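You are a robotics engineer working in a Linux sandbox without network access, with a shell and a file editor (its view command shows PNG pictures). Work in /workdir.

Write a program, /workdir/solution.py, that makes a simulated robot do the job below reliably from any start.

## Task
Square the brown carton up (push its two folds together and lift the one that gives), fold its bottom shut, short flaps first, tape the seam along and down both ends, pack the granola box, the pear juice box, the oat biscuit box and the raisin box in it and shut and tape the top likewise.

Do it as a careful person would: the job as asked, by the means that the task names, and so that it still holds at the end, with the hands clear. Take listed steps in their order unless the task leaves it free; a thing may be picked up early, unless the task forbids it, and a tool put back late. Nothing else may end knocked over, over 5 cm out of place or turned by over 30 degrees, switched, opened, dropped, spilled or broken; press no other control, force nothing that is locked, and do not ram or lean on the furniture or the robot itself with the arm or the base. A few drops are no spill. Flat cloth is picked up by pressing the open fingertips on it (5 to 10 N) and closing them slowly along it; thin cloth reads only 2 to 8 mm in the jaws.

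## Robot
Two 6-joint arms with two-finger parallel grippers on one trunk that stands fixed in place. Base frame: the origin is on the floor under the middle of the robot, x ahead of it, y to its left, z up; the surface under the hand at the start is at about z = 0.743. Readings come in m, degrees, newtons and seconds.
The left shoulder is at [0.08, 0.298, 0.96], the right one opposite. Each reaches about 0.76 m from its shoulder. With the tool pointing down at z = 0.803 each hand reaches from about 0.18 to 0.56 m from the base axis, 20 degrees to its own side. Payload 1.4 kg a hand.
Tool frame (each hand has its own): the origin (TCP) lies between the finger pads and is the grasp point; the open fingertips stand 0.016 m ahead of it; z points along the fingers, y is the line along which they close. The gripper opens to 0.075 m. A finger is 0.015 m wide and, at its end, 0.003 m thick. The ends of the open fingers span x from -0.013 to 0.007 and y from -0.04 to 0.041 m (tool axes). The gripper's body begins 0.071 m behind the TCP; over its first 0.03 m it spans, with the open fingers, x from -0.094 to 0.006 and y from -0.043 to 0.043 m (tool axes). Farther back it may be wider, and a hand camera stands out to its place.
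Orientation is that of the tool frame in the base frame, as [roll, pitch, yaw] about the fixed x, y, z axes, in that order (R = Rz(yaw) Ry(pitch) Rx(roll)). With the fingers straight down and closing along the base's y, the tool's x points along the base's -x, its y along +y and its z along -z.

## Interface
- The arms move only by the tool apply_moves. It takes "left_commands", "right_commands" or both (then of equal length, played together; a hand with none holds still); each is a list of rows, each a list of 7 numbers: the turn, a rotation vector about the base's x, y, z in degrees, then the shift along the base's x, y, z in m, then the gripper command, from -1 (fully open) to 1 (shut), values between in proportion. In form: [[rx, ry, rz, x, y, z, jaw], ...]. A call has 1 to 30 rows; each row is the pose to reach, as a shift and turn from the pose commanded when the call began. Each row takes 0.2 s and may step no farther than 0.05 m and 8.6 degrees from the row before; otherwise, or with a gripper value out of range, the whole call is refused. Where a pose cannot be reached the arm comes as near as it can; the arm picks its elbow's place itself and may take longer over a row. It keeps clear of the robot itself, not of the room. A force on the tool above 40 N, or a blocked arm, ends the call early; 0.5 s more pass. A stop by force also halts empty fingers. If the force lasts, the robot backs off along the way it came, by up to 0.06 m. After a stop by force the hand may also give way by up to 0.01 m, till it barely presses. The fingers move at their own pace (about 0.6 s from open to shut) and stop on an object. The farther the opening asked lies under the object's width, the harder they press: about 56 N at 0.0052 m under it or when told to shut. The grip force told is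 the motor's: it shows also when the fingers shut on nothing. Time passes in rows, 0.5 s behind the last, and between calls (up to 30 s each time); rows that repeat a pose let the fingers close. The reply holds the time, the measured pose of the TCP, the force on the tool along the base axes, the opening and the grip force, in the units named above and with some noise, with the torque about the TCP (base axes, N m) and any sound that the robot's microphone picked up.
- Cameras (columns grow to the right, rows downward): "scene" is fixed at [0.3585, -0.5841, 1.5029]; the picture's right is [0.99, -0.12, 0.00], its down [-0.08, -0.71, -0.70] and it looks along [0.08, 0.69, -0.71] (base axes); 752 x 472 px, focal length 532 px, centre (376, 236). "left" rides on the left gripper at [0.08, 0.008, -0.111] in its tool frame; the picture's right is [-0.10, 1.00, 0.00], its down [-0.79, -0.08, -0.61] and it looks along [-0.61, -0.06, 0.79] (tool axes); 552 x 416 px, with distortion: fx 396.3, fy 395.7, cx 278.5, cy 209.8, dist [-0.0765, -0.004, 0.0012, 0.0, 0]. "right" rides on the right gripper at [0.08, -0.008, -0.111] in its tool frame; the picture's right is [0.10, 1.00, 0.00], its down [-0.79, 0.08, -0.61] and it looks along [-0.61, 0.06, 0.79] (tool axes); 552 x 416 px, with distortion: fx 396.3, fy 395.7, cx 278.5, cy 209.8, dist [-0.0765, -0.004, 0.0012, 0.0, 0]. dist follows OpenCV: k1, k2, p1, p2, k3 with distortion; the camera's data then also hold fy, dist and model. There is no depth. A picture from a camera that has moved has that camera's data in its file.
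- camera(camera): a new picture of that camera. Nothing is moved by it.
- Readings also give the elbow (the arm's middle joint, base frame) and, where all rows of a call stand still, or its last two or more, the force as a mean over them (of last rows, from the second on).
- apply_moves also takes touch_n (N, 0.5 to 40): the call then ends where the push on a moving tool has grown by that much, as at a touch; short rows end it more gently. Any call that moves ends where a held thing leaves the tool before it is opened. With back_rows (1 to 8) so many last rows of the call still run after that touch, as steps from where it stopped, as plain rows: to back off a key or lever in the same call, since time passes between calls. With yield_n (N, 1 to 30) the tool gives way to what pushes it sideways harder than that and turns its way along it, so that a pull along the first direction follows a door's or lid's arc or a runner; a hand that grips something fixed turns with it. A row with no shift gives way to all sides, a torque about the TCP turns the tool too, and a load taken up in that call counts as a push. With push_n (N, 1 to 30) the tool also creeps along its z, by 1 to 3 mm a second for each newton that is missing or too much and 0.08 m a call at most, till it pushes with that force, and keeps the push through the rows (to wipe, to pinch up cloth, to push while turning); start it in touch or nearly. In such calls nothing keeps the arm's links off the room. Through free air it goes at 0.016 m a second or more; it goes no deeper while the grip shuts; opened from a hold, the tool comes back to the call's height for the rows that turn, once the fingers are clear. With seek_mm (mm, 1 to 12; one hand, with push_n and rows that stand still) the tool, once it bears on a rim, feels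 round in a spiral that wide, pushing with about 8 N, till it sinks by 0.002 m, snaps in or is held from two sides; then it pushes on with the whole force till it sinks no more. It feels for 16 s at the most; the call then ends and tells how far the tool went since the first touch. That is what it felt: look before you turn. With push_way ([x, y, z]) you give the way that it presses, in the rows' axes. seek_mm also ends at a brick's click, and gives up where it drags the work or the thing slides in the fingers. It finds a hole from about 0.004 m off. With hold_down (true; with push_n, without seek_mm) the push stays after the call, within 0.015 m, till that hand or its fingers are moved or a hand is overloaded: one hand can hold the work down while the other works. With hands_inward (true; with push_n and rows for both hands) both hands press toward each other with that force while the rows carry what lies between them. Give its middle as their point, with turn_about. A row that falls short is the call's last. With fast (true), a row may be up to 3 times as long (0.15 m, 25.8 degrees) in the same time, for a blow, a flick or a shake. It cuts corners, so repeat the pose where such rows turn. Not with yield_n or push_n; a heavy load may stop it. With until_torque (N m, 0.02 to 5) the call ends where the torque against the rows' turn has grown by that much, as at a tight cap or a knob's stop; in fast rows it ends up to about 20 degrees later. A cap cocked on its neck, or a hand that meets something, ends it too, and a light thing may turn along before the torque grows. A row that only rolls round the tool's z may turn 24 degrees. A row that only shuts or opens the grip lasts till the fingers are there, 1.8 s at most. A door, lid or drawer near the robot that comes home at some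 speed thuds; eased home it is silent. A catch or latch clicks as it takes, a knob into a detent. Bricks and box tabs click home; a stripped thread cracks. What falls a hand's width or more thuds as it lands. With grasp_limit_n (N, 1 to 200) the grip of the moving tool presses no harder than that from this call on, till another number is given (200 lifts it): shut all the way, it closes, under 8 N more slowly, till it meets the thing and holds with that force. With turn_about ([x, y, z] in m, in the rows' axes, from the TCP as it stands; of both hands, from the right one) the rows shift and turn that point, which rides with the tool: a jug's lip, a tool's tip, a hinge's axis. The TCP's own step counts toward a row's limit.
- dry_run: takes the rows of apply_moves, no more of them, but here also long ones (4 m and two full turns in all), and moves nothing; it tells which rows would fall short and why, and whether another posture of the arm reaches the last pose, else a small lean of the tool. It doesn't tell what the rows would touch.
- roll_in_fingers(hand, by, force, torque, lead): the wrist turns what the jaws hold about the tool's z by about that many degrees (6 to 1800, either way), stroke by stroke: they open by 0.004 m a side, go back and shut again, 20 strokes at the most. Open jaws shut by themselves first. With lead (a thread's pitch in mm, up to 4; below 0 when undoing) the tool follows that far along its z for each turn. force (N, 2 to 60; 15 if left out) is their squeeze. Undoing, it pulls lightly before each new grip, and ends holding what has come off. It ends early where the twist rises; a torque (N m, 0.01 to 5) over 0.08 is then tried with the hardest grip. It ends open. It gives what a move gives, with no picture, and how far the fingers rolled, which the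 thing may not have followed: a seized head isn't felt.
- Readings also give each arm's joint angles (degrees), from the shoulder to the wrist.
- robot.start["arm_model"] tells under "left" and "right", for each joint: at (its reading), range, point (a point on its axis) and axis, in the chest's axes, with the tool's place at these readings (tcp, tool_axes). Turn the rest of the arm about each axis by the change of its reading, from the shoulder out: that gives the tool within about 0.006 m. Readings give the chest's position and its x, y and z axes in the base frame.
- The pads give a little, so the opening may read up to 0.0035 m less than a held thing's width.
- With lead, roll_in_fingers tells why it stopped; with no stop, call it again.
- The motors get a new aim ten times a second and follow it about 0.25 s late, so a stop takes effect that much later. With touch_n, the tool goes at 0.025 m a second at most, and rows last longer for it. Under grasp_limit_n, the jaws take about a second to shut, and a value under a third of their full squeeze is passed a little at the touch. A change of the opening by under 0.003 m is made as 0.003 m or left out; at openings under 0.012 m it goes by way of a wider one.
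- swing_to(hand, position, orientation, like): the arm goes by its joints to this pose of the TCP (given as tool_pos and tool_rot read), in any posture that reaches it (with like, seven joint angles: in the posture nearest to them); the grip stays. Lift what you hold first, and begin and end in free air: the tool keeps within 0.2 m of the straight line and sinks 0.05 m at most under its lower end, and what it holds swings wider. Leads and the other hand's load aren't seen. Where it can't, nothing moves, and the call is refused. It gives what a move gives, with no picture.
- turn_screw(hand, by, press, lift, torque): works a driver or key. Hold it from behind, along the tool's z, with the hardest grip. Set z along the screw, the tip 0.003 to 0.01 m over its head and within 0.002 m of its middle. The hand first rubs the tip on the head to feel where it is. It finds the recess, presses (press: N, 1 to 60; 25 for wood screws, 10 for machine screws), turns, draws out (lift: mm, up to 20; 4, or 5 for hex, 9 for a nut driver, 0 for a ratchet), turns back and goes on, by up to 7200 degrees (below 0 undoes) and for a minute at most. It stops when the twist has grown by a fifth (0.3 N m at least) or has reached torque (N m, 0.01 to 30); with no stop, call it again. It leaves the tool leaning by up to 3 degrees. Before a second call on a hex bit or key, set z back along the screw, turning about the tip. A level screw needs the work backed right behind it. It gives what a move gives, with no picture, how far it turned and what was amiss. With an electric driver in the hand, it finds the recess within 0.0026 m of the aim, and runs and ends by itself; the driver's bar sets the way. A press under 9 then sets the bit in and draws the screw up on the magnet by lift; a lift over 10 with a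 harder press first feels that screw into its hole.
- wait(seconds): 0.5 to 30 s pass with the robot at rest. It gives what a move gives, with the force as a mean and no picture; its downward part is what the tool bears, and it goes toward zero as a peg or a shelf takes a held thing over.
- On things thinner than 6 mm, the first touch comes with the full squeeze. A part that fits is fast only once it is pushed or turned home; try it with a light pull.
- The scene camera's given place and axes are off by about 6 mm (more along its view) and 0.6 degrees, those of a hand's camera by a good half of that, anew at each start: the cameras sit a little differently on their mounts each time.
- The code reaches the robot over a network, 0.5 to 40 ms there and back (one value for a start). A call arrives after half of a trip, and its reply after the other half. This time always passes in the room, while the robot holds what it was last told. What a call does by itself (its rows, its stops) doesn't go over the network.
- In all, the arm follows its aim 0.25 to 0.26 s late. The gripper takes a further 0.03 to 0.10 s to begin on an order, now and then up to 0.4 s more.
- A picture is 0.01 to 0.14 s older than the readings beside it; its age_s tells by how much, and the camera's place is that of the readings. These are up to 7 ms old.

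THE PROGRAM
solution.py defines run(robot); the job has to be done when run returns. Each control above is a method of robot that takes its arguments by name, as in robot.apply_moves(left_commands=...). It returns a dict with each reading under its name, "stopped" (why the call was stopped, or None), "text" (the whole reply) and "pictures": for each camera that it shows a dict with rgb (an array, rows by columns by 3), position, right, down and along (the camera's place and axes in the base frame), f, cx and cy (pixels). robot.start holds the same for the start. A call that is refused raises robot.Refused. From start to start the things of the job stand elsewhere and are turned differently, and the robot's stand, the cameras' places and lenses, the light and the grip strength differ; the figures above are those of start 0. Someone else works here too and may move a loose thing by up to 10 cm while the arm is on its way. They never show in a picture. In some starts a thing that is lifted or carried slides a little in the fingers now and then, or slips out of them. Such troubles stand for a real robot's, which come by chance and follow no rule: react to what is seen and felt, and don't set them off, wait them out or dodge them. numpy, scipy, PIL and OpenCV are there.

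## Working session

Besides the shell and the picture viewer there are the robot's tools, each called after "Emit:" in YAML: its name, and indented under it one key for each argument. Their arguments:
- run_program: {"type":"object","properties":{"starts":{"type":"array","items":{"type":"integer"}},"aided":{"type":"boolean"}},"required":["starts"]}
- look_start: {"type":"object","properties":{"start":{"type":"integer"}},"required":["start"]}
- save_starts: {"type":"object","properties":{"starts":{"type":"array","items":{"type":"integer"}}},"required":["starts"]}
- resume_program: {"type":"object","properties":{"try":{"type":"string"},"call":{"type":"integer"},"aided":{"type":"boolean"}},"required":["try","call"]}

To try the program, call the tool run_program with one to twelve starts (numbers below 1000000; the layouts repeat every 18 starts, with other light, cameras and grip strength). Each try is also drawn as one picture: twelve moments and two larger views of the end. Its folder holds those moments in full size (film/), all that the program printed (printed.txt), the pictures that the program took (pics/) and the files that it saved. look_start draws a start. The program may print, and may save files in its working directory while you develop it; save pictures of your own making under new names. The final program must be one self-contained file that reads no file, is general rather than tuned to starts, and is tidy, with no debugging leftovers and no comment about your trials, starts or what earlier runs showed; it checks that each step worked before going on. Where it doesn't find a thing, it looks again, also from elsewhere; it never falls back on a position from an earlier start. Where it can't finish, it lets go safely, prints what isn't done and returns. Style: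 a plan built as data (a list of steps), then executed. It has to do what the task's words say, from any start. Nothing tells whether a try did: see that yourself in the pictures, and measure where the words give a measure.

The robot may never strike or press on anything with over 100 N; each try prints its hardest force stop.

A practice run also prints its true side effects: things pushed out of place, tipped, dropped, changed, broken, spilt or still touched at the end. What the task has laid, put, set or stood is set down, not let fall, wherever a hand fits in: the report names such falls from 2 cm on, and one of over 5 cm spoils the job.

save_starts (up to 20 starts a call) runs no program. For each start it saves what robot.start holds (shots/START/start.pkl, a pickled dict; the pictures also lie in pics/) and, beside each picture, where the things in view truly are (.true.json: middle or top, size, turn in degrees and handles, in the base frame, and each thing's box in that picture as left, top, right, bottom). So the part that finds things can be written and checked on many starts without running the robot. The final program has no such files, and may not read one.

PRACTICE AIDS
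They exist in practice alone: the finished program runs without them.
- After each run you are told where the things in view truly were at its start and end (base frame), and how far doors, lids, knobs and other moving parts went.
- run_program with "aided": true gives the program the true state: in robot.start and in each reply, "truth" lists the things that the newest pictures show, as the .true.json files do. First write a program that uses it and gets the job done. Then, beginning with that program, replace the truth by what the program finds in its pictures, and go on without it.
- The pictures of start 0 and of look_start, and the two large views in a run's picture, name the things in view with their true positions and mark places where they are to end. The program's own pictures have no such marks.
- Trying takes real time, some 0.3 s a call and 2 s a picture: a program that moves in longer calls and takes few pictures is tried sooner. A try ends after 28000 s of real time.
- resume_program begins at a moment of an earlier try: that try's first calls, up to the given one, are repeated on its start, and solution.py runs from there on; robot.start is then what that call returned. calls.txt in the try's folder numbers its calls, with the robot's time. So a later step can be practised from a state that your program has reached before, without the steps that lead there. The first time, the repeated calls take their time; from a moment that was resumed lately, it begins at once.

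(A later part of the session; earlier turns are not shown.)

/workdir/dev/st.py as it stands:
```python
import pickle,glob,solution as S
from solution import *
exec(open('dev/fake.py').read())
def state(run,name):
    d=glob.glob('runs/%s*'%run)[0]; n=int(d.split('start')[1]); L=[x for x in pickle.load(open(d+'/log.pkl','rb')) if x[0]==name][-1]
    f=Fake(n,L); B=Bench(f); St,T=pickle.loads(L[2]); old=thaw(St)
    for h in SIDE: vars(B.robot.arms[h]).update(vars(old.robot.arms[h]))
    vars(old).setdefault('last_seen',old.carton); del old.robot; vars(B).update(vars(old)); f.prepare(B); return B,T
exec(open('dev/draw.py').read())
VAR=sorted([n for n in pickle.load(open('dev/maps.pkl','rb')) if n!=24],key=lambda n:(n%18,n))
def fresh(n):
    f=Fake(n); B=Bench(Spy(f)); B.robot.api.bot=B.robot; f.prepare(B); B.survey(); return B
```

```bash
cd /workdir && cat src/n_pack.py src/y_plan.py
```

```text
# ---------------------------------------------------------------- turning the carton over and packing it

def slips(aims):
    """Which fingertips would meet the card with their narrow side, which does not grip."""
    return np.abs(aims.R[..., 0] @ unit(aims.force)) > 0.2


def pivot_hold(bench, carton):
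    """The room to spare and the hands' aims for tipping the carton on by 90 degrees.

    It hangs between two shut fingertips, off its middle so that its weight helps. Only nearly level fingers hold it.
    """
    shares = np.linspace(0, 1, 9)
    path = [replace(carton, place=carton.place + 0.02 * sin(180 * k) * UP, tip=carton.tip + 90 * k) for k in shares]
    x, z = (0.066, 0.0) if carton.tip < -90 else (0.01, 0.042)
    cone, dip, roll = combinations(range(-20, 36, 5), (0, 8), range(-90, 31, 30))
    stages, least = [{} for _ in path], min(map(bench.free_round, (path[0], path[-1])))
    for hand, side in SIDE.items():
        aims = [Aim(c.at(x, side * (LENGTH + CARD) / 2, z),
                    slant(c.yaw - side * (90 - cone), dip, -side * (roll + min(60, 120 * k))), -side * c.R[:, 1])
                for c, k in zip(path, shares)]
        tests = aims[::2] + [aim.shifted(-0.03 * aim.force) for aim in (aims[0], aims[-1])]
        spare = bench.robot.comfort(hand, [(aim, bench.surroundings()) for aim in tests], 0.0) - sum(map(slips, aims))
        best = np.argmax(np.minimum(spare, ENOUGH) - (np.abs(cone) + dip) / 30000)
        least = min(least, spare[best])
        for stage, aim in zip(stages, aims):
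            stage[hand] = aim[best]
    return least, stages


def turn_over(bench):
    """Turn the carton from its open end onto its taped bottom."""
    robot = bench.robot
    if not bench.carton.based:
        bench.carton = bench.last_seen = Carton(bench.carton.place, bench.carton.yaw, tip=-180.0, skew=0.0, based=True)
    while bench.carton.tip < 0:
        bring_carton(bench, (0.44, -0.04, 0), lambda *case: pivot_hold(*case)[0])
        start, stages = bench.carton, pivot_hold(bench, bench.carton)[1]
        robot.travel(bench.obstacles(), 0.0, **each(stages[0], lambda aim: aim.shifted(-0.03 * aim.force)))
        robot.settle(*SIDE)
        held = [each(stage, lambda aim: replace(aim, force=9 * aim.force)) for stage in stages]
        robot.follow([stages[0], held[0]], step=0.005, rest=2)
        robot.follow(held[1:-1], step=0.015, turn=6, rest=0)
        bench.carton = replace(start, tip=start.tip + 90)
        robot.follow(held[-1:], step=0.005, rest=2)
        peek(bench, 'scene')
        robot.follow([stages[-1], each(stages[-1], lambda aim: aim.shifted(-0.03 * aim.force))], step=0.012)
        bench.look()
        if bench.carton.tip == start.tip:
            raise Failed('the carton has not turned')


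SLOTS = [(1, -1), (-1, -1), (1, 1), (-1, 1)]          # the corners of the carton's floor, in the order of filling
SWINGS = (0, -12, -24)                                # how the hand may lean across the carton as it comes in


def in_slot(name, slot):
    """A box in a corner of the carton, in the carton's axes."""
    row, end = slot
    return Thing(name, vec(0.005 + 0.037 * row, end * (SIZE[name][0] / 2 + 0.011), 1.5 * CARD - HEIGHT / 2), 90 * end)


def on_table(carton, packed):
    return Thing(packed.name, carton.at(*packed.place), carton.yaw + packed.yaw)


def way_in(carton, box, grasp, swing):
    """Aims that lower a box down the middle of the carton and then bring it into its corner, tilted a little."""
    x, y, _ = box.place
    tilt, aims = 1 if x < 0 else -18, []
    for across, back, rise, lean in ((0, 0.012, HEIGHT + FLAP + 0.02, swing), (0, 0.01, 0.13, swing / 2 - 4),
                                     (0, 0.006, 0.06, -9), (x, 0.003, 0.05, tilt), (x, 0, 0.026 * abs(sin(tilt)), tilt)):
        R = carton.R @ Ry(lean) @ Rz(box.yaw)
        place = carton.at(across, y - np.sign(y) * back, box.place[2] + rise)
        aims.append(Aim(place + turned(R, grasp.p), R @ grasp.R, point=ZERO))
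    return aims


def ease_of_packing(bench, carton, box):
    """The room to spare on the way in, for each swing and each grasp."""
    inside = carton.blocks(solid=False) + [replace(on_table(carton, other).blocks()[0], touchable=True)
                                           for other in bench.packed.values()]
    return np.array([bench.robot.comfort('left', [(aim, inside) for aim in way_in(carton, box, box_grasps(box.name), swing)], 0.06)
                     for swing in SWINGS])


def room_to_pack(bench, carton):
    bench, spare = bench.imagined(), []
    for slot in SLOTS[len(bench.packed):]:
        box = in_slot(BOXES[0], slot)
        spare.append(ease_of_packing(bench, carton, box).max())
        bench.packed = {**bench.packed, slot: box}
        if spare[-1] < 0:
            break
    return 2 * min(spare)


def pack_a_box(bench):
    """Pack whichever box is the easiest to take."""
    robot = bench.robot
    bring_carton(bench, (0.41, -0.03, -40), room_to_pack)
    carton, slot = bench.carton, SLOTS[len(bench.packed)]
    inside = {box.name: ease_of_packing(bench, carton, in_slot(box.name, slot)) for box in bench.loose_boxes()}

    def best_grasp(*boxes):
        ways = [way for box in boxes for way in both_ways(box)]
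        spare = np.array([np.minimum(ease_of_grasps(bench, way), inside[way.name]) for way in ways])
        awkward = (np.abs(SWINGS)[:, None] + np.abs(BOX_LEAN - 30) - 400 * BOX_OFFSET) / 30000
        way, swing, grasp = np.unravel_index(np.argmax(spare - awkward), spare.shape)
        return (ways[way], box_grasps(ways[way].name)[grasp], SWINGS[swing]) if spare.max() > 0.003 else None

    if not (best_grasp(*bench.loose_boxes()) or any(move_box(bench, name, best_grasp) for name in inside)):
        raise Failed('no box can be grasped')
    box, grasp, swing = best_grasp(*bench.loose_boxes())
    bench.things[box.name] = box
    pick_up(bench, 'left', box.name, grasp)
    goal = in_slot(box.name, slot)
    way = way_in(carton, goal, grasp, swing)
    robot.travel(bench.surroundings(box.name) + carton.blocks(solid=False), pace=0.8, left=way[0])
    robot.settle('left')
    peek(bench, 'scene', 'left')
    robot.move(step=0.015, turn=4, left=way[1:-1])
    robot.settle('left')
    peek(bench, 'scene', 'left')
    robot.move(step=0.008, rest=2, left=way[-1])
    peek(bench, 'scene', 'left'); print('     ', box.name, grasp.p, to_rotvec(grasp.R), swing, (robot.place('left') - way[-1].p) @ carton.R * 1000)
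    if norm(robot.place('left') - way[-1].p) > 0.018 or not sits_in_jaws(bench, 'left', box.name):
        raise Failed(f'the {box.name} does not reach the floor of the carton')
    bench.packed[box.name] = goal
    del bench.things[box.name]
    let_go(bench, box.name, SIZE[box.name][1] + 0.009)
    robot.move(step=0.02, left=way[-2::-1])
    peek(bench, 'left'); packed_report(bench)
    bench.look()


# ---------------------------------------------------------------- the plan

ATTEMPTS = 8


def back_off(bench, hand):
    """Draw a hand out of whatever it is at, always toward more room."""
    robot = bench.robot
    obstacles = bench.surroundings(*bench.held) + (bench.carton.blocks(solid=False) if bench.carton else [])
    aims = [robot.aim(hand).shifted(ZERO)]
    ways = unit(vec(*combinations((-1, 0, 1), (-1, 0, 1), (0.1, 1))))
    for _ in range(8):
        options = aims[-1].shifted(0.025 * ways)
        spare = robot.comfort(hand, [(options, obstacles, robot.arms[OTHER[hand]].q)])
        best = np.argmax(spare + 0.01 * ways @ (UP - options.R[:, 2]) - (robot.arms[hand].joints(options)[1] < 0))
        if robot.arms[hand].joints(options[best])[1] < 0:
            break
        aims.append(options[best])
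        if spare[best] > 0.055:
            break
    robot.relax(hand)
    robot.move(step=0.012, **{hand: aims})


def recover(bench):
    """After a mishap: draw back, put down what is still held, and find what has moved."""
    for hand, arm in bench.robot.arms.items():
        if not arm.weight and 0.001 < bench.robot.opening(hand) < 0.045:
            bench.robot.grip(**{hand: bench.robot.opening(hand) + 0.03})
        back_off(bench, hand)
    for name, (hand, grasp) in list(bench.held.items()):
        if sits_in_jaws(bench, hand, name):
            put_down(bench, hand, grasp, bench.things[name])
        else:
            let_go(bench, name)
            bench.search(name)
    if bench.carton:
        unsure = [name for name, angle in bench.carton.flaps.items() if angle < 75 and not bench.carton.tip]
        bench.look(guesses=[bench.carton, bench.carton.sprung()], flaps=unsure)


def look_round(bench):
    bench.survey()


def clear_hands(bench):
    bench.robot.travel(bench.obstacles(), FULL_OPENING, **{hand: bench.resting(hand) for hand in SIDE})


PLAN = [('look the table over', look_round),
        ('square the carton up', square_up),
        ('stand it up, bottom uppermost', stand_up),
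        ('fold the short bottom flaps', fold_short_flaps),
        ('fold the long bottom flaps', fold_long_flaps),
        ('tape the bottom', tape_seam),
        ('turn the carton over', turn_over),
        *(('pack a box', pack_a_box) for _ in BOXES),
        ('fold the short top flaps', fold_short_flaps),
        ('fold the long top flaps', fold_long_flaps),
        ('tape the top', tape_seam),
        ('put the tape gun back', put_gun_back),
        ('draw the hands clear', clear_hands)]


def works(bench, what, action):
    try:
        action(bench)
    except (Failed, bench.robot.api.Refused) as mishap:
        print(f'{what}: {mishap}')
        return False
    return True


def carry_out(bench, what, action):
    for _ in range(ATTEMPTS):
        if works(bench, what, action):
            return True
        if not any(works(bench, 'recover', recover) for _ in range(3)):
            break
    return False


def run(robot):
    bench = Bench(robot)
    for i, step in enumerate(PLAN):
        if not carry_out(bench, *step):
            works(bench, *PLAN[-1])
            print('Not done:', '; '.join(what for what, _ in PLAN[i:-1]))
            return
```

```bash
cd /workdir && cat dev/all.py; for n in 19 7 11; do echo == $n; tail -25 /tmp/fake$n.txt | cut -c1-160; done
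```

```text
# python3 dev/all.py [variants] : whole plan on the Fake
import sys,os,io,contextlib,re,multiprocessing as mp
os.environ['V']='100000'; os.environ['OMP_NUM_THREADS']=os.environ['OPENBLAS_NUM_THREADS']='1'
exec(open('dev/st.py').read())
def one(n):
    f=io.StringIO()
    with contextlib.redirect_stdout(f): S.run(Fake(n))
    o=f.getvalue(); open('/tmp/fake%d.txt'%n,'w').write(o); L=o.split('\n')
    bad=[l[:110] for l in L if l and not l.startswith((' ','==','{'))]
    return '%3d %s shifts %d picks %d drags %d | %s'%(n,L[-3][8:],o.count('> plan_shift'),o.count('> pick_up'),o.count('> drag'),' ; '.join(dict.fromkeys(bad)))
with mp.Pool(2) as p:
    for r in p.imap(one,list(map(int,sys.argv[1:])) or VAR): print(r,flush=True)
== 19
  > drag granola box (0.23 -0.18 20) -> (0.23 -0.22 20) left z [-0.   -0.5  -0.87] nx -0.50
  > drag granola box (0.23 -0.22 20) -> (0.23 -0.18 20) left z [-0.02 -0.5  -0.87] nx -0.50
  > drag granola box (0.23 -0.18 20) -> (0.23 -0.22 20) left z [-0.   -0.5  -0.87] nx -0.50
pack a box: no box can be grasped
== mark fail6 992.3 cpu 42
== mark rec6 1004.4 cpu 43
  > choose_station (0.41 -0.03 -40) -> (0.41 -0.03 -40) spare 0.018 
  > drag granola box (0.23 -0.22 20) -> (0.23 -0.18 20) left z [-0.02 -0.5  -0.87] nx -0.50
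  > drag granola box (0.23 -0.18 20) -> (0.23 -0.22 20) left z [-0.   -0.5  -0.87] nx -0.50
  > drag granola box (0.23 -0.22 20) -> (0.23 -0.18 20) left z [-0.02 -0.5  -0.87] nx -0.50
  > drag granola box (0.23 -0.18 20) -> (0.23 -0.22 20) left z [-0.   -0.5  -0.87] nx -0.50
pack a box: no box can be grasped
== mark fail7 1060.6 cpu 47
== mark rec7 1072.7 cpu 47
  > choose_station (0.41 -0.03 -40) -> (0.41 -0.03 -40) spare 0.018 
  > drag granola box (0.23 -0.22 20) -> (0.23 -0.18 20) left z [-0.02 -0.5  -0.87] nx -0.50
  > drag granola box (0.23 -0.18 20) -> (0.23 -0.22 20) left z [-0.   -0.5  -0.87] nx -0.50
  > drag granola box (0.23 -0.22 20) -> (0.23 -0.18 20) left z [-0.02 -0.5  -0.87] nx -0.50
  > drag granola box (0.23 -0.18 20) -> (0.23 -0.22 20) left z [-0.   -0.5  -0.87] nx -0.50
pack a box: no box can be grasped
== mark fail8 1129.0 cpu 51
== mark rec8 1141.1 cpu 51
GAVE UP (Failed) at pack4
== mark end 1141.1 cpu 51

== 7
== mark rec1 198.9 cpu 7
fold the long bottom flaps: there is no place on the table for this work
== mark fail2 198.9 cpu 10
== mark rec2 205.4 cpu 10
fold the long bottom flaps: there is no place on the table for this work
== mark fail3 205.4 cpu 13
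== mark rec3 211.9 cpu 14
fold the long bottom flaps: there is no place on the table for this work
== mark fail4 211.9 cpu 16
== mark rec4 218.4 cpu 17
fold the long bottom flaps: there is no place on the table for this work
== mark fail5 218.4 cpu 20
== mark rec5 224.9 cpu 20
fold the long bottom flaps: there is no place on the table for this work
== mark fail6 224.9 cpu 23
== mark rec6 231.4 cpu 23
fold the long bottom flaps: there is no place on the table for this work
== mark fail7 231.4 cpu 26
== mark rec7 237.9 cpu 26
fold the long bottom flaps: there is no place on the table for this work
== mark fail8 237.9 cpu 29
== mark rec8 244.4 cpu 29
GAVE UP (Failed) at longs
== mark end 244.4 cpu 29

== 11
== mark rec1 10.6 cpu 1
square the carton up: there is no place on the table for this work
== mark fail2 10.6 cpu 1
== mark rec2 17.9 cpu 1
square the carton up: there is no place on the table for this work
== mark fail3 17.9 cpu 1
== mark rec3 25.2 cpu 1
square the carton up: there is no place on the table for this work
== mark fail4 25.2 cpu 2
== mark rec4 32.5 cpu 2
square the carton up: there is no place on the table for this work
== mark fail5 32.5 cpu 2
== mark rec5 39.8 cpu 2
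square the carton up: there is no place on the table for this work
== mark fail6 39.8 cpu 3
== mark rec6 47.1 cpu 3
square the carton up: there is no place on the table for this work
== mark fail7 47.1 cpu 3
== mark rec7 54.4 cpu 3
square the carton up: there is no place on the table for this work
== mark fail8 54.4 cpu 4
== mark rec8 61.7 cpu 4
GAVE UP (Failed) at square
== mark end 61.7 cpu 4
```

```bash
cd /workdir && cat src/f_bench.py src/g_shift.py src/j_handle.py
```

```text
# ---------------------------------------------------------------- the bench: what is where

NOMINAL_TABLE = 0.74
CAMERAS = ('left', 'right', 'scene')
SURVEY_AZIMUTHS = [(50, 45), (20, 15), (-10, -20), (-35, -55), (-60, -85), (-42, 30)]


class Bench:
    """The robot, its eyes and what they have found."""

    def __init__(self, api):
        self.robot, self.eyes = Robot(api), Eyes()
        self.things, self.table, self.carton, self.gun_home = {}, None, None, None
        self.z = NOMINAL_TABLE
        self.last_seen = None                      # the carton as the latest pictures showed it
        self.held = {}                             # for a thing in the jaws: the hand and its grasp
        self.packed = {}                           # the boxes in the carton, in the carton's axes
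        self.tape_begun = False                    # whether the strip being laid already sticks to the right end

    def imagined(self, *boxes):
        """A copy to try things out on, with no boxes on the table but those given."""
        bench = copy.copy(self)
        bench.robot = copy.copy(self.robot)
        bench.robot.arms = {hand: copy.copy(arm) for hand, arm in self.robot.arms.items()}
        bench.things = {thing.name: thing for thing in (*self.things.values(), *boxes)
                        if thing.name not in BOXES or any(thing is box for box in boxes)}
        return bench

    def loose_boxes(self):
        return sorted((self.things[name] for name in BOXES if name in self.things),
                      key=lambda box: norm(box.place - ARM_BASE['left']))

    def from_edge(self, points):
        """How far inside the table's outline points lie."""
        return np.min(self.table.size[:2] / 2 - np.abs((points - self.table.centre) @ self.table.R)[..., :2], axis=-1)

    def free_round(self, carton, on_table=True):
        """How far a carton stays from the things on the table and from toppling off it."""
        feet = carton.place + turned(Rz(carton.yaw), direction(np.arange(0, 360, 90)) * vec(0.07, carton.half_extent()[1], 0))
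        return min(self.from_edge(feet).min() + 0.01 if on_table else 1.0,
                   distance_to(self.surroundings()[1:], carton.outline() + 0.02 * UP).min())

    def surroundings(self, *without):
        """Blocks for the table and the things on it, apart from the carton."""
        top = Block(vec(0.5, 0, self.z - 0.25), np.eye(3), vec(3, 3, 0.5), touchable=True)
        return [top] + [block for name, thing in self.things.items() if name not in without for block in thing.blocks()]

    def obstacles(self, *without):
        return self.surroundings(*without) + (self.carton.blocks() if self.carton else [])

    def view(self, camera):
        robot = self.robot
        balls = [np.c_[arm.balls(arm.q)[:2]] for hand, arm in robot.arms.items() if hand != camera]
        opening = robot.opening(camera) if camera in SIDE else 0.0
        return self.eyes.adjust(View(camera, robot.picture(camera), opening, np.vstack(balls)))

    def trust_camera(self, hand, error):
        """A hand's camera is off because the hand is: from now on, aim the hand accordingly."""
        camera_axes = np.array([[-0.10, -0.79, -0.61], [1.0, -0.08, -0.06], [0.0, -0.61, 0.79]])
        mirror = vec(1, SIDE[hand], 1)[:, None] * vec(SIDE[hand], 1, 1)
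        self.robot.arms[hand].twist = from_rotvec(camera_axes * mirror @ error[:3])

    def lookout(self, hand, target, aside=0.0):
        """A pose high above the table from which a hand's camera sees the target past its fingers."""
        azimuth = heading(target - ARM_BASE[hand]) + aside
        aims = self.robot.arms[hand].aim_at(vec(azimuth, -15, np.arange(72, 114, 3), 85, 0, 0))
        sight = unit(target - aims.p - aims.R @ CAMERA)
        return aims[np.argmax(np.sum(sight * (aims.R @ vec(-0.48, 0, 0.88)), axis=-1))]

    def resting(self, hand):
        return self.lookout(hand, vec(0.45, 0.45 * SIDE[hand], self.z))

    def tour(self, obstacles):
        """Pictures of the whole table, each time from slightly different places."""
        robot, views, aside = self.robot, [], self.robot.random.uniform(-5, 5)
        for azimuths in SURVEY_AZIMUTHS:
            robot.travel(obstacles, 0.0, **{hand: robot.arms[hand].aim_at(vec(azimuth + aside, -8, 103, 85, 0, 0))
                                            for hand, azimuth in zip(SIDE, azimuths)})
            views += [self.view(hand) for hand in SIDE] + [self.view('scene') for _ in range(azimuths[1] in (45, -85))]
        return views

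    def survey(self):
        """Look the whole table over, and learn how the cameras and the hands are off."""
        self.eyes = Eyes()
        things, self.table = self.eyes.survey(self.tour(self.obstacles()), self.z)
        missing = [name for name in (FLAT, GUN, *BOXES) if name not in things]
        if missing:
            raise Failed(f'not found: {", ".join(missing)}')
        flat = things.pop(FLAT)
        self.things, self.z, self.gun_home = things, flat.place[2], things[GUN]
        self.carton = self.last_seen = Carton(flat.place, wrap(flat.yaw + 90))
        for hand in SIDE:
            self.trust_camera(hand, self.eyes.error[hand])

    def fit_carton(self, views, guess, doubt):
        if not guess.flat:
            return guess.fitted(views, doubt, self.eyes.doubt(views))
        (flat,), fit = self.eyes.fit_things(views, [Thing(FLAT, guess.place, guess.yaw - 90)], doubt[:2])
        return replace(guess, place=flat.place, yaw=flat.yaw + 90), fit

    def glance(self, doubt, guesses=None, flaps=()):
        """Find the carton in pictures taken from where the hands are; the flaps named may stand at any angle."""
        def best(attempts, credit=1.0):
            for attempt in attempts:
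                carton, fit = self.fit_carton(views, *attempt)
                results.append((credit * fit.evidence * fit.support, carton, fit))
            return max(results, key=lambda result: result[0])[1:]

        views, results = [self.view(camera) for camera in CAMERAS], []
        guesses = (guesses or [self.carton]) + [self.last_seen] * (self.last_seen.tip != self.carton.tip)
        carton, fit = best((guess, doubt) for guess in guesses)
        for guess in {guess.tip: guess for guess in guesses[::-1]}.values():
            if fit.support < (0.62 if carton.flat else 0.5):
                carton, fit = best((replace(guess, place=guess.place + vec(x, y, 0), yaw=guess.yaw + turn), (0.025, 10, *doubt[2:]))
                                   for x, y, turn in itertools.product((-0.07, 0, 0.07), (-0.07, 0, 0.07), (-20, 0, 20)))
        for name in flaps:
            carton, fit = best([(carton.folded(**{name: angle}), (0.004, 1, 1, 5)) for angle in np.arange(-15.0, 91, 15)], 0.96)
        if fit.support < 0.38:
            raise Failed('the carton does not look as expected')
        self.carton = self.last_seen = replace(carton, place=carton.place * LEVEL + self.z * UP)
        for view, error in zip(views, fit.errors):
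            view.correct(error)
        return views, fit

    def look(self, doubt=(0.02, 6, 2, 6), guesses=None, flaps=(), opening=FULL_OPENING):
        """Draw both hands back and find the carton."""
        self.robot.travel(self.obstacles(), opening, **{hand: self.lookout(hand, self.carton.centre) for hand in SIDE})
        return self.glance(doubt, guesses, flaps)

    def spot(self, name, views):
        """Whether a thing is found in some pictures."""
        known = self.things[name]
        for view in views:
            view.ignore(self.carton.panels()[:0 if self.carton.flat else None])
        thing = self.eyes.locate(views, name, self.z, known)
        if thing:
            self.things[name] = Thing(name, thing.place * LEVEL + self.z * UP,
                                      known.yaw + wrap(thing.yaw - known.yaw, 360 if name == GUN else 180))
        print('   spot', name, errs_of(self))
        return thing is not None

    def search(self, name):
        """Look for a thing all over the table."""
        if not self.spot(name, self.tour(self.obstacles(name))):
            raise Failed(f'the {name} is not found')


# ---------------------------------------------------------------- moving the carton between two fingertips

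ENOUGH = 0.02       # room to spare beyond which one posture is as good as another
HOLDABLE = 0.005    # the least room with which the fingertips hold the carton well


def side_of(carton, bearing):
    """Where a fingertip meets the side of the carton that faces a bearing, and which way it pushes."""
    height = 0.0 if carton.flat else carton.centre[2] - carton.place[2] + 0.02 * abs(cos(carton.tip))
    half = (carton if carton.flat else replace(carton, skew=0.0)).half_extent()
    return carton.place + Rz(carton.yaw) @ (direction(bearing) * half) + height * UP, -direction(carton.yaw + bearing)


def two_tip_hold(bench, path, bearing):
    """The best way for both hands to hold the carton along a path, the left one on the side facing a bearing."""
    robot, stages, least = bench.robot, [{} for _ in path], 1.0
    swivel, dip, roll, share = combinations(range(-90, 91, 15), (25, 40, 55, 70, 85), (0, 180), (0, 0.5, 1))
    for hand, facing in (('left', bearing), ('right', bearing + 180)):
        tests = []
        for carton, stage in zip(path, stages):
            spot, inward = side_of(carton, facing)
            R = slant(path[0].yaw + facing + 180 + swivel + share * (carton.yaw - path[0].yaw), dip)
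            other = robot.arms['left'].joints(stage['left'])[0] if stage else None
            tests.append((Aim(spot, R @ Rz(heading(inward @ R) + 90 + roll), inward), bench.surroundings() + carton.blocks(), other))
        ends = [(aims.shifted(0.03 * (UP - aims.force)), *rest) for aims, *rest in (tests[0], tests[-1])]
        spare = robot.comfort(hand, tests + ends, 0.0)
        # A tip that leans into its push rises as the wrist gives, and would slip over a flat carton.
        awkward = np.abs(cos(swivel) * sin(2 * dip)) / 100 if path[0].flat else np.abs(dip - 45) / 30000
        best = np.argmax(np.minimum(spare, ENOUGH) - awkward - np.abs(swivel) / 30000)
        least = min(least, spare[best])
        for stage, (aims, *_) in zip(stages, tests):
            stage[hand] = aims[best]
    return least, stages


def miss_between(carton, goal):
    return norm((carton.place - goal.place) * LEVEL) + 0.003 * abs(carton.yaw - goal.yaw)


def plan_shift(bench, goal):
    """The path that brings the carton nearest to the goal in one hold, and the hands' aims along it."""
    start, things = bench.carton, bench.surroundings()[1:]
    spots = [replace(goal, place=goal.place + vec(x, y, 0)) for x, y in ((0, 0), (-0.06, 0), (-0.1, 0.06))]
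    paths = [[start.toward(spot, shift * min(1, k * haste), turn * k ** haste) for k in np.linspace(0, 1, 5)]
             for spot in spots for shift, turn, haste in zip(*combinations((1, 0.5), (1, 0.65, 0.35, 0), (1, 2)))]
    options = []
    for path in sorted(paths, key=lambda path: miss_between(path[-1], goal)):
        gaps = [distance_to(things, carton.outline() + 0.01 * UP).min() for carton in path]
        if (min(gaps) < min(0.008, gaps[0] - 0.003) or bench.table.distance(path[-1].place - 0.1 * UP) > -0.07
                or miss_between(path[-1], goal) > 0.9 * miss_between(start, goal)):
            continue
        for bearing in (90, 0, 180) if start.flat or start.tip != -90 else (90,):
            options.append((*two_tip_hold(bench, path, bearing), path))
            if options[-1][0] > HOLDABLE:
                return options[-1][1:]
    if not options or max(option[0] for option in options) < 0:
        raise Failed('there is no way to slide the carton')
    return max(options, key=lambda option: option[0])[1:]


def each(stage, change):
    return {hand: change(aim) for hand, aim in stage.items()}


def land_on_table(bench, stage):
    """Bring shut fingertips down on the table; gives how far above their aims they come to rest."""
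    robot = bench.robot
    robot.travel(bench.obstacles(), 0.0, **each(stage, lambda aim: aim.shifted(0.07 * UP)))
    robot.move(step=0.012, rest=0, **each(stage, lambda aim: aim.shifted(0.035 * UP)))
    robot.move(step=0.004, rest=2, **each(stage, lambda aim: aim.shifted(-0.006 * UP)))
    return {hand: (robot.place(hand) - aim.p) * UP for hand, aim in stage.items()}


def shift_carton(bench, goal):
    """Slide and turn the carton on the table, as far toward the goal as one hold allows."""
    robot, carton = bench.robot, bench.carton
    stages, path = plan_shift(bench, replace(carton, place=goal.place, yaw=goal.yaw))
    beside = each(stages[0], lambda aim: aim.shifted(-0.028 * aim.force))
    if carton.flat:
        rise = land_on_table(bench, beside)
        stages = [{hand: aim.shifted(rise[hand], aim.force) for hand, aim in stage.items()} for stage in stages]
    else:
        robot.travel(bench.obstacles(), 0.0, **beside)
    squeeze, press = (7, 3 * UP) if carton.flat else (6 if carton.based else 3.5, ZERO)
    held = [each(stage, lambda aim: replace(aim, force=squeeze * aim.force - press)) for stage in stages]
    robot.follow([each(held[0], lambda aim: replace(aim, force=share * aim.force)) for share in np.linspace(0, 1, 8)], step=0.005)
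    off, inward = {hand: robot.place(hand) - held[0][hand].p for hand in SIDE}, stages[0]['left'].force
    shoved = sum(off.values()) / 2 @ inward * inward
    ends = {hand: held[-1][hand].p + Rz(path[-1].yaw - carton.yaw) @ (off[hand] - shoved) for hand in SIDE}
    bench.carton = path[-1]
    robot.follow(held[1:], step=0.014)
    for _ in range(3):
        lag = {hand: (ends[hand] - robot.place(hand)) * LEVEL for hand in SIDE}
        print('      lag', *[(v * 1000).round() for v in lag.values()])
        if not 0.004 < max(map(norm, lag.values())) < 0.07:
            break
        robot.move(step=0.008, **{hand: robot.aim(hand).shifted(lag[hand], robot.aim(hand).force) for hand in SIDE})
    robot.move(step=0.012, **each(stages[-1], lambda aim: aim.shifted(-0.03 * aim.force)))
    robot.move(rest=0, **each(stages[-1], lambda aim: aim.shifted(0.03 * (UP - aim.force))))
    bench.look()


# ---------------------------------------------------------------- picking things up and putting them down

@dataclass
class Grasp:
    """The tool's pose in the frame of the thing that it holds."""
    p: np.ndarray
    R: np.ndarray

    def __getitem__(self, index):
        return Grasp(self.p[index], self.R[index])

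    def on(self, place, yaw):
        return Aim(place + turned(Rz(yaw), self.p), Rz(yaw) @ self.R, point=ZERO)

    def in_tool(self, point):
        return (point - self.p) @ self.R


def jaws_for(name):
    """How wide the jaws read on a thing, how far they open for it and how hard they may press."""
    if name == GUN:
        return HANDLE_SIZE[1], 0.06, 200
    return SIZE[name][1] - 0.003, FULL_OPENING, 12


def load_of(name, grasp):
    """A held thing's weight, its centre of mass and the balls that cover it, in the tool frame."""
    if name == GUN:
        balls = [(ROLL, 0.06, 0.015), (ROLLER + vec(-0.016, 0.01, 0), 0.034, 0.04),
                 (HANDLE - 0.04 * EX, 0.025, 0.02), (HANDLE + 0.01 * EX, 0.025, 0.02)]
        weight, middle = 3.5, vec(0.02, 0, ROLL[2])
    else:
        length, width, height = SIZE[name]
        balls = [(vec(x * (length - height), y * (width - height), height) / 2, height / 2 + 0.002, 0.025)
                 for x in (-1, 0, 1) for y in (-1, 1)]
        weight, middle = 0.8, height / 2 * UP
    return weight, grasp.in_tool(middle), [(*grasp.in_tool(centre), radius, leeway) for centre, radius, leeway in balls]


def lifted(aim):
    return aim.shifted(0.055 * UP - 0.01 * aim.R[..., 2])


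def ease_of(bench, hand, thing, grasp):
    """The room to spare for taking a thing with a grasp, or for putting it down."""
    aim, obstacles = grasp.on(thing.place, thing.yaw), bench.obstacles(thing.name)
    return bench.robot.comfort(hand, [(aim, obstacles), (lifted(aim), obstacles)], jaws_for(thing.name)[1])


def hover_over(bench, hand, aim):
    """A pose near a grasp from which the hand's camera looks down on what is to be grasped."""
    rise, back, lean = combinations((0.07, 0.1, 0.13, 0.17, 0.21), np.arange(12) * 0.03, range(-30, 51, 10))
    aims = Aim(aim.p + rise[:, None] * UP + back[:, None] * unit(aim.R[:, 0] * LEVEL), aim.R @ Ry(lean), point=ZERO)
    sight = unit(aim.p - aims.p - aims.R @ CAMERA)
    poor = norm(sight - aims.R @ vec(-0.5, 0, 0.866)) + np.maximum(sight[:, 2] + 0.75, 0)
    spare = bench.robot.comfort(hand, [(aims, bench.obstacles())], FULL_OPENING)
    return aims[np.argmax(np.minimum(spare, ENOUGH) - 0.03 * poor - 0.05 * np.abs(rise - 0.1) - 0.02 * back)]


def look_at(bench, hand, name, aim=None):
    """Find a thing from close by; where it is not in sight, search for it."""
    place = bench.things[name].place
    aim = aim or Aim(place + 0.03 * UP, slant(heading(place - ARM_BASE[hand]), 60))
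    poses = {OTHER[hand]: bench.resting(OTHER[hand]), hand: hover_over(bench, hand, aim)}
    bench.robot.travel(bench.obstacles(), jaws_for(name)[1], **poses)
    if not bench.spot(name, [bench.view(hand), bench.view('scene')]):
        bench.search(name)
        bench.robot.travel(bench.obstacles(), jaws_for(name)[1], **poses)
    return bench.things[name]


def confirm(bench, hand, name, aim=None):
    """Make sure that a thing which a hand is about to touch still lies where the plan has it."""
    thing, seen = bench.things[name], look_at(bench, hand, name, aim)
    if norm(seen.place - thing.place) > 0.02 or abs(seen.yaw - thing.yaw) > 10:
        raise Failed(f'the {name} has been moved')
    return seen


def sits_in_jaws(bench, hand, name):
    return abs(bench.robot.opening(hand) - jaws_for(name)[0]) < 0.005


def let_go(bench, name, opening=None):
    hand, _ = bench.held.pop(name)
    bench.robot.arms[hand].carry()
    bench.robot.grip(**{hand: opening or jaws_for(name)[1]})


def pick_up(bench, hand, name, grasp):
    """Look at a thing closely, take it with a grasp and lift it off the table."""
    robot, thing = bench.robot, bench.things[name]
    _, opening, squeeze = jaws_for(name)
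    thing = confirm(bench, hand, name, grasp.on(thing.place, thing.yaw))
    aim = grasp.on(thing.place, thing.yaw)
    robot.travel(bench.obstacles(name), **{hand: lifted(aim)})
    robot.settle(hand)
    robot.move(step=0.012, **{hand: aim})
    robot.grip(squeeze, **{hand: 0.0})
    if not sits_in_jaws(bench, hand, name):
        robot.grip(**{hand: opening})
        raise Failed(f'the {name} does not sit in the jaws')
    robot.arms[hand].carry(*load_of(name, grasp))
    bench.held[name] = hand, grasp
    robot.move(step=0.02, **{hand: lifted(aim)})


def put_down(bench, hand, grasp, goal):
    """Set the held thing down as `goal` and let it go."""
    robot, aim = bench.robot, grasp.on(goal.place, goal.yaw)
    robot.travel(bench.obstacles(goal.name), pace=0.7, **{hand: lifted(aim)})
    robot.settle(hand)
    robot.move(step=0.008, rest=2, **{hand: aim.shifted(-0.002 * UP)})
    bench.things[goal.name] = goal
    let_go(bench, goal.name)
    robot.move(**{hand: lifted(aim)})
```

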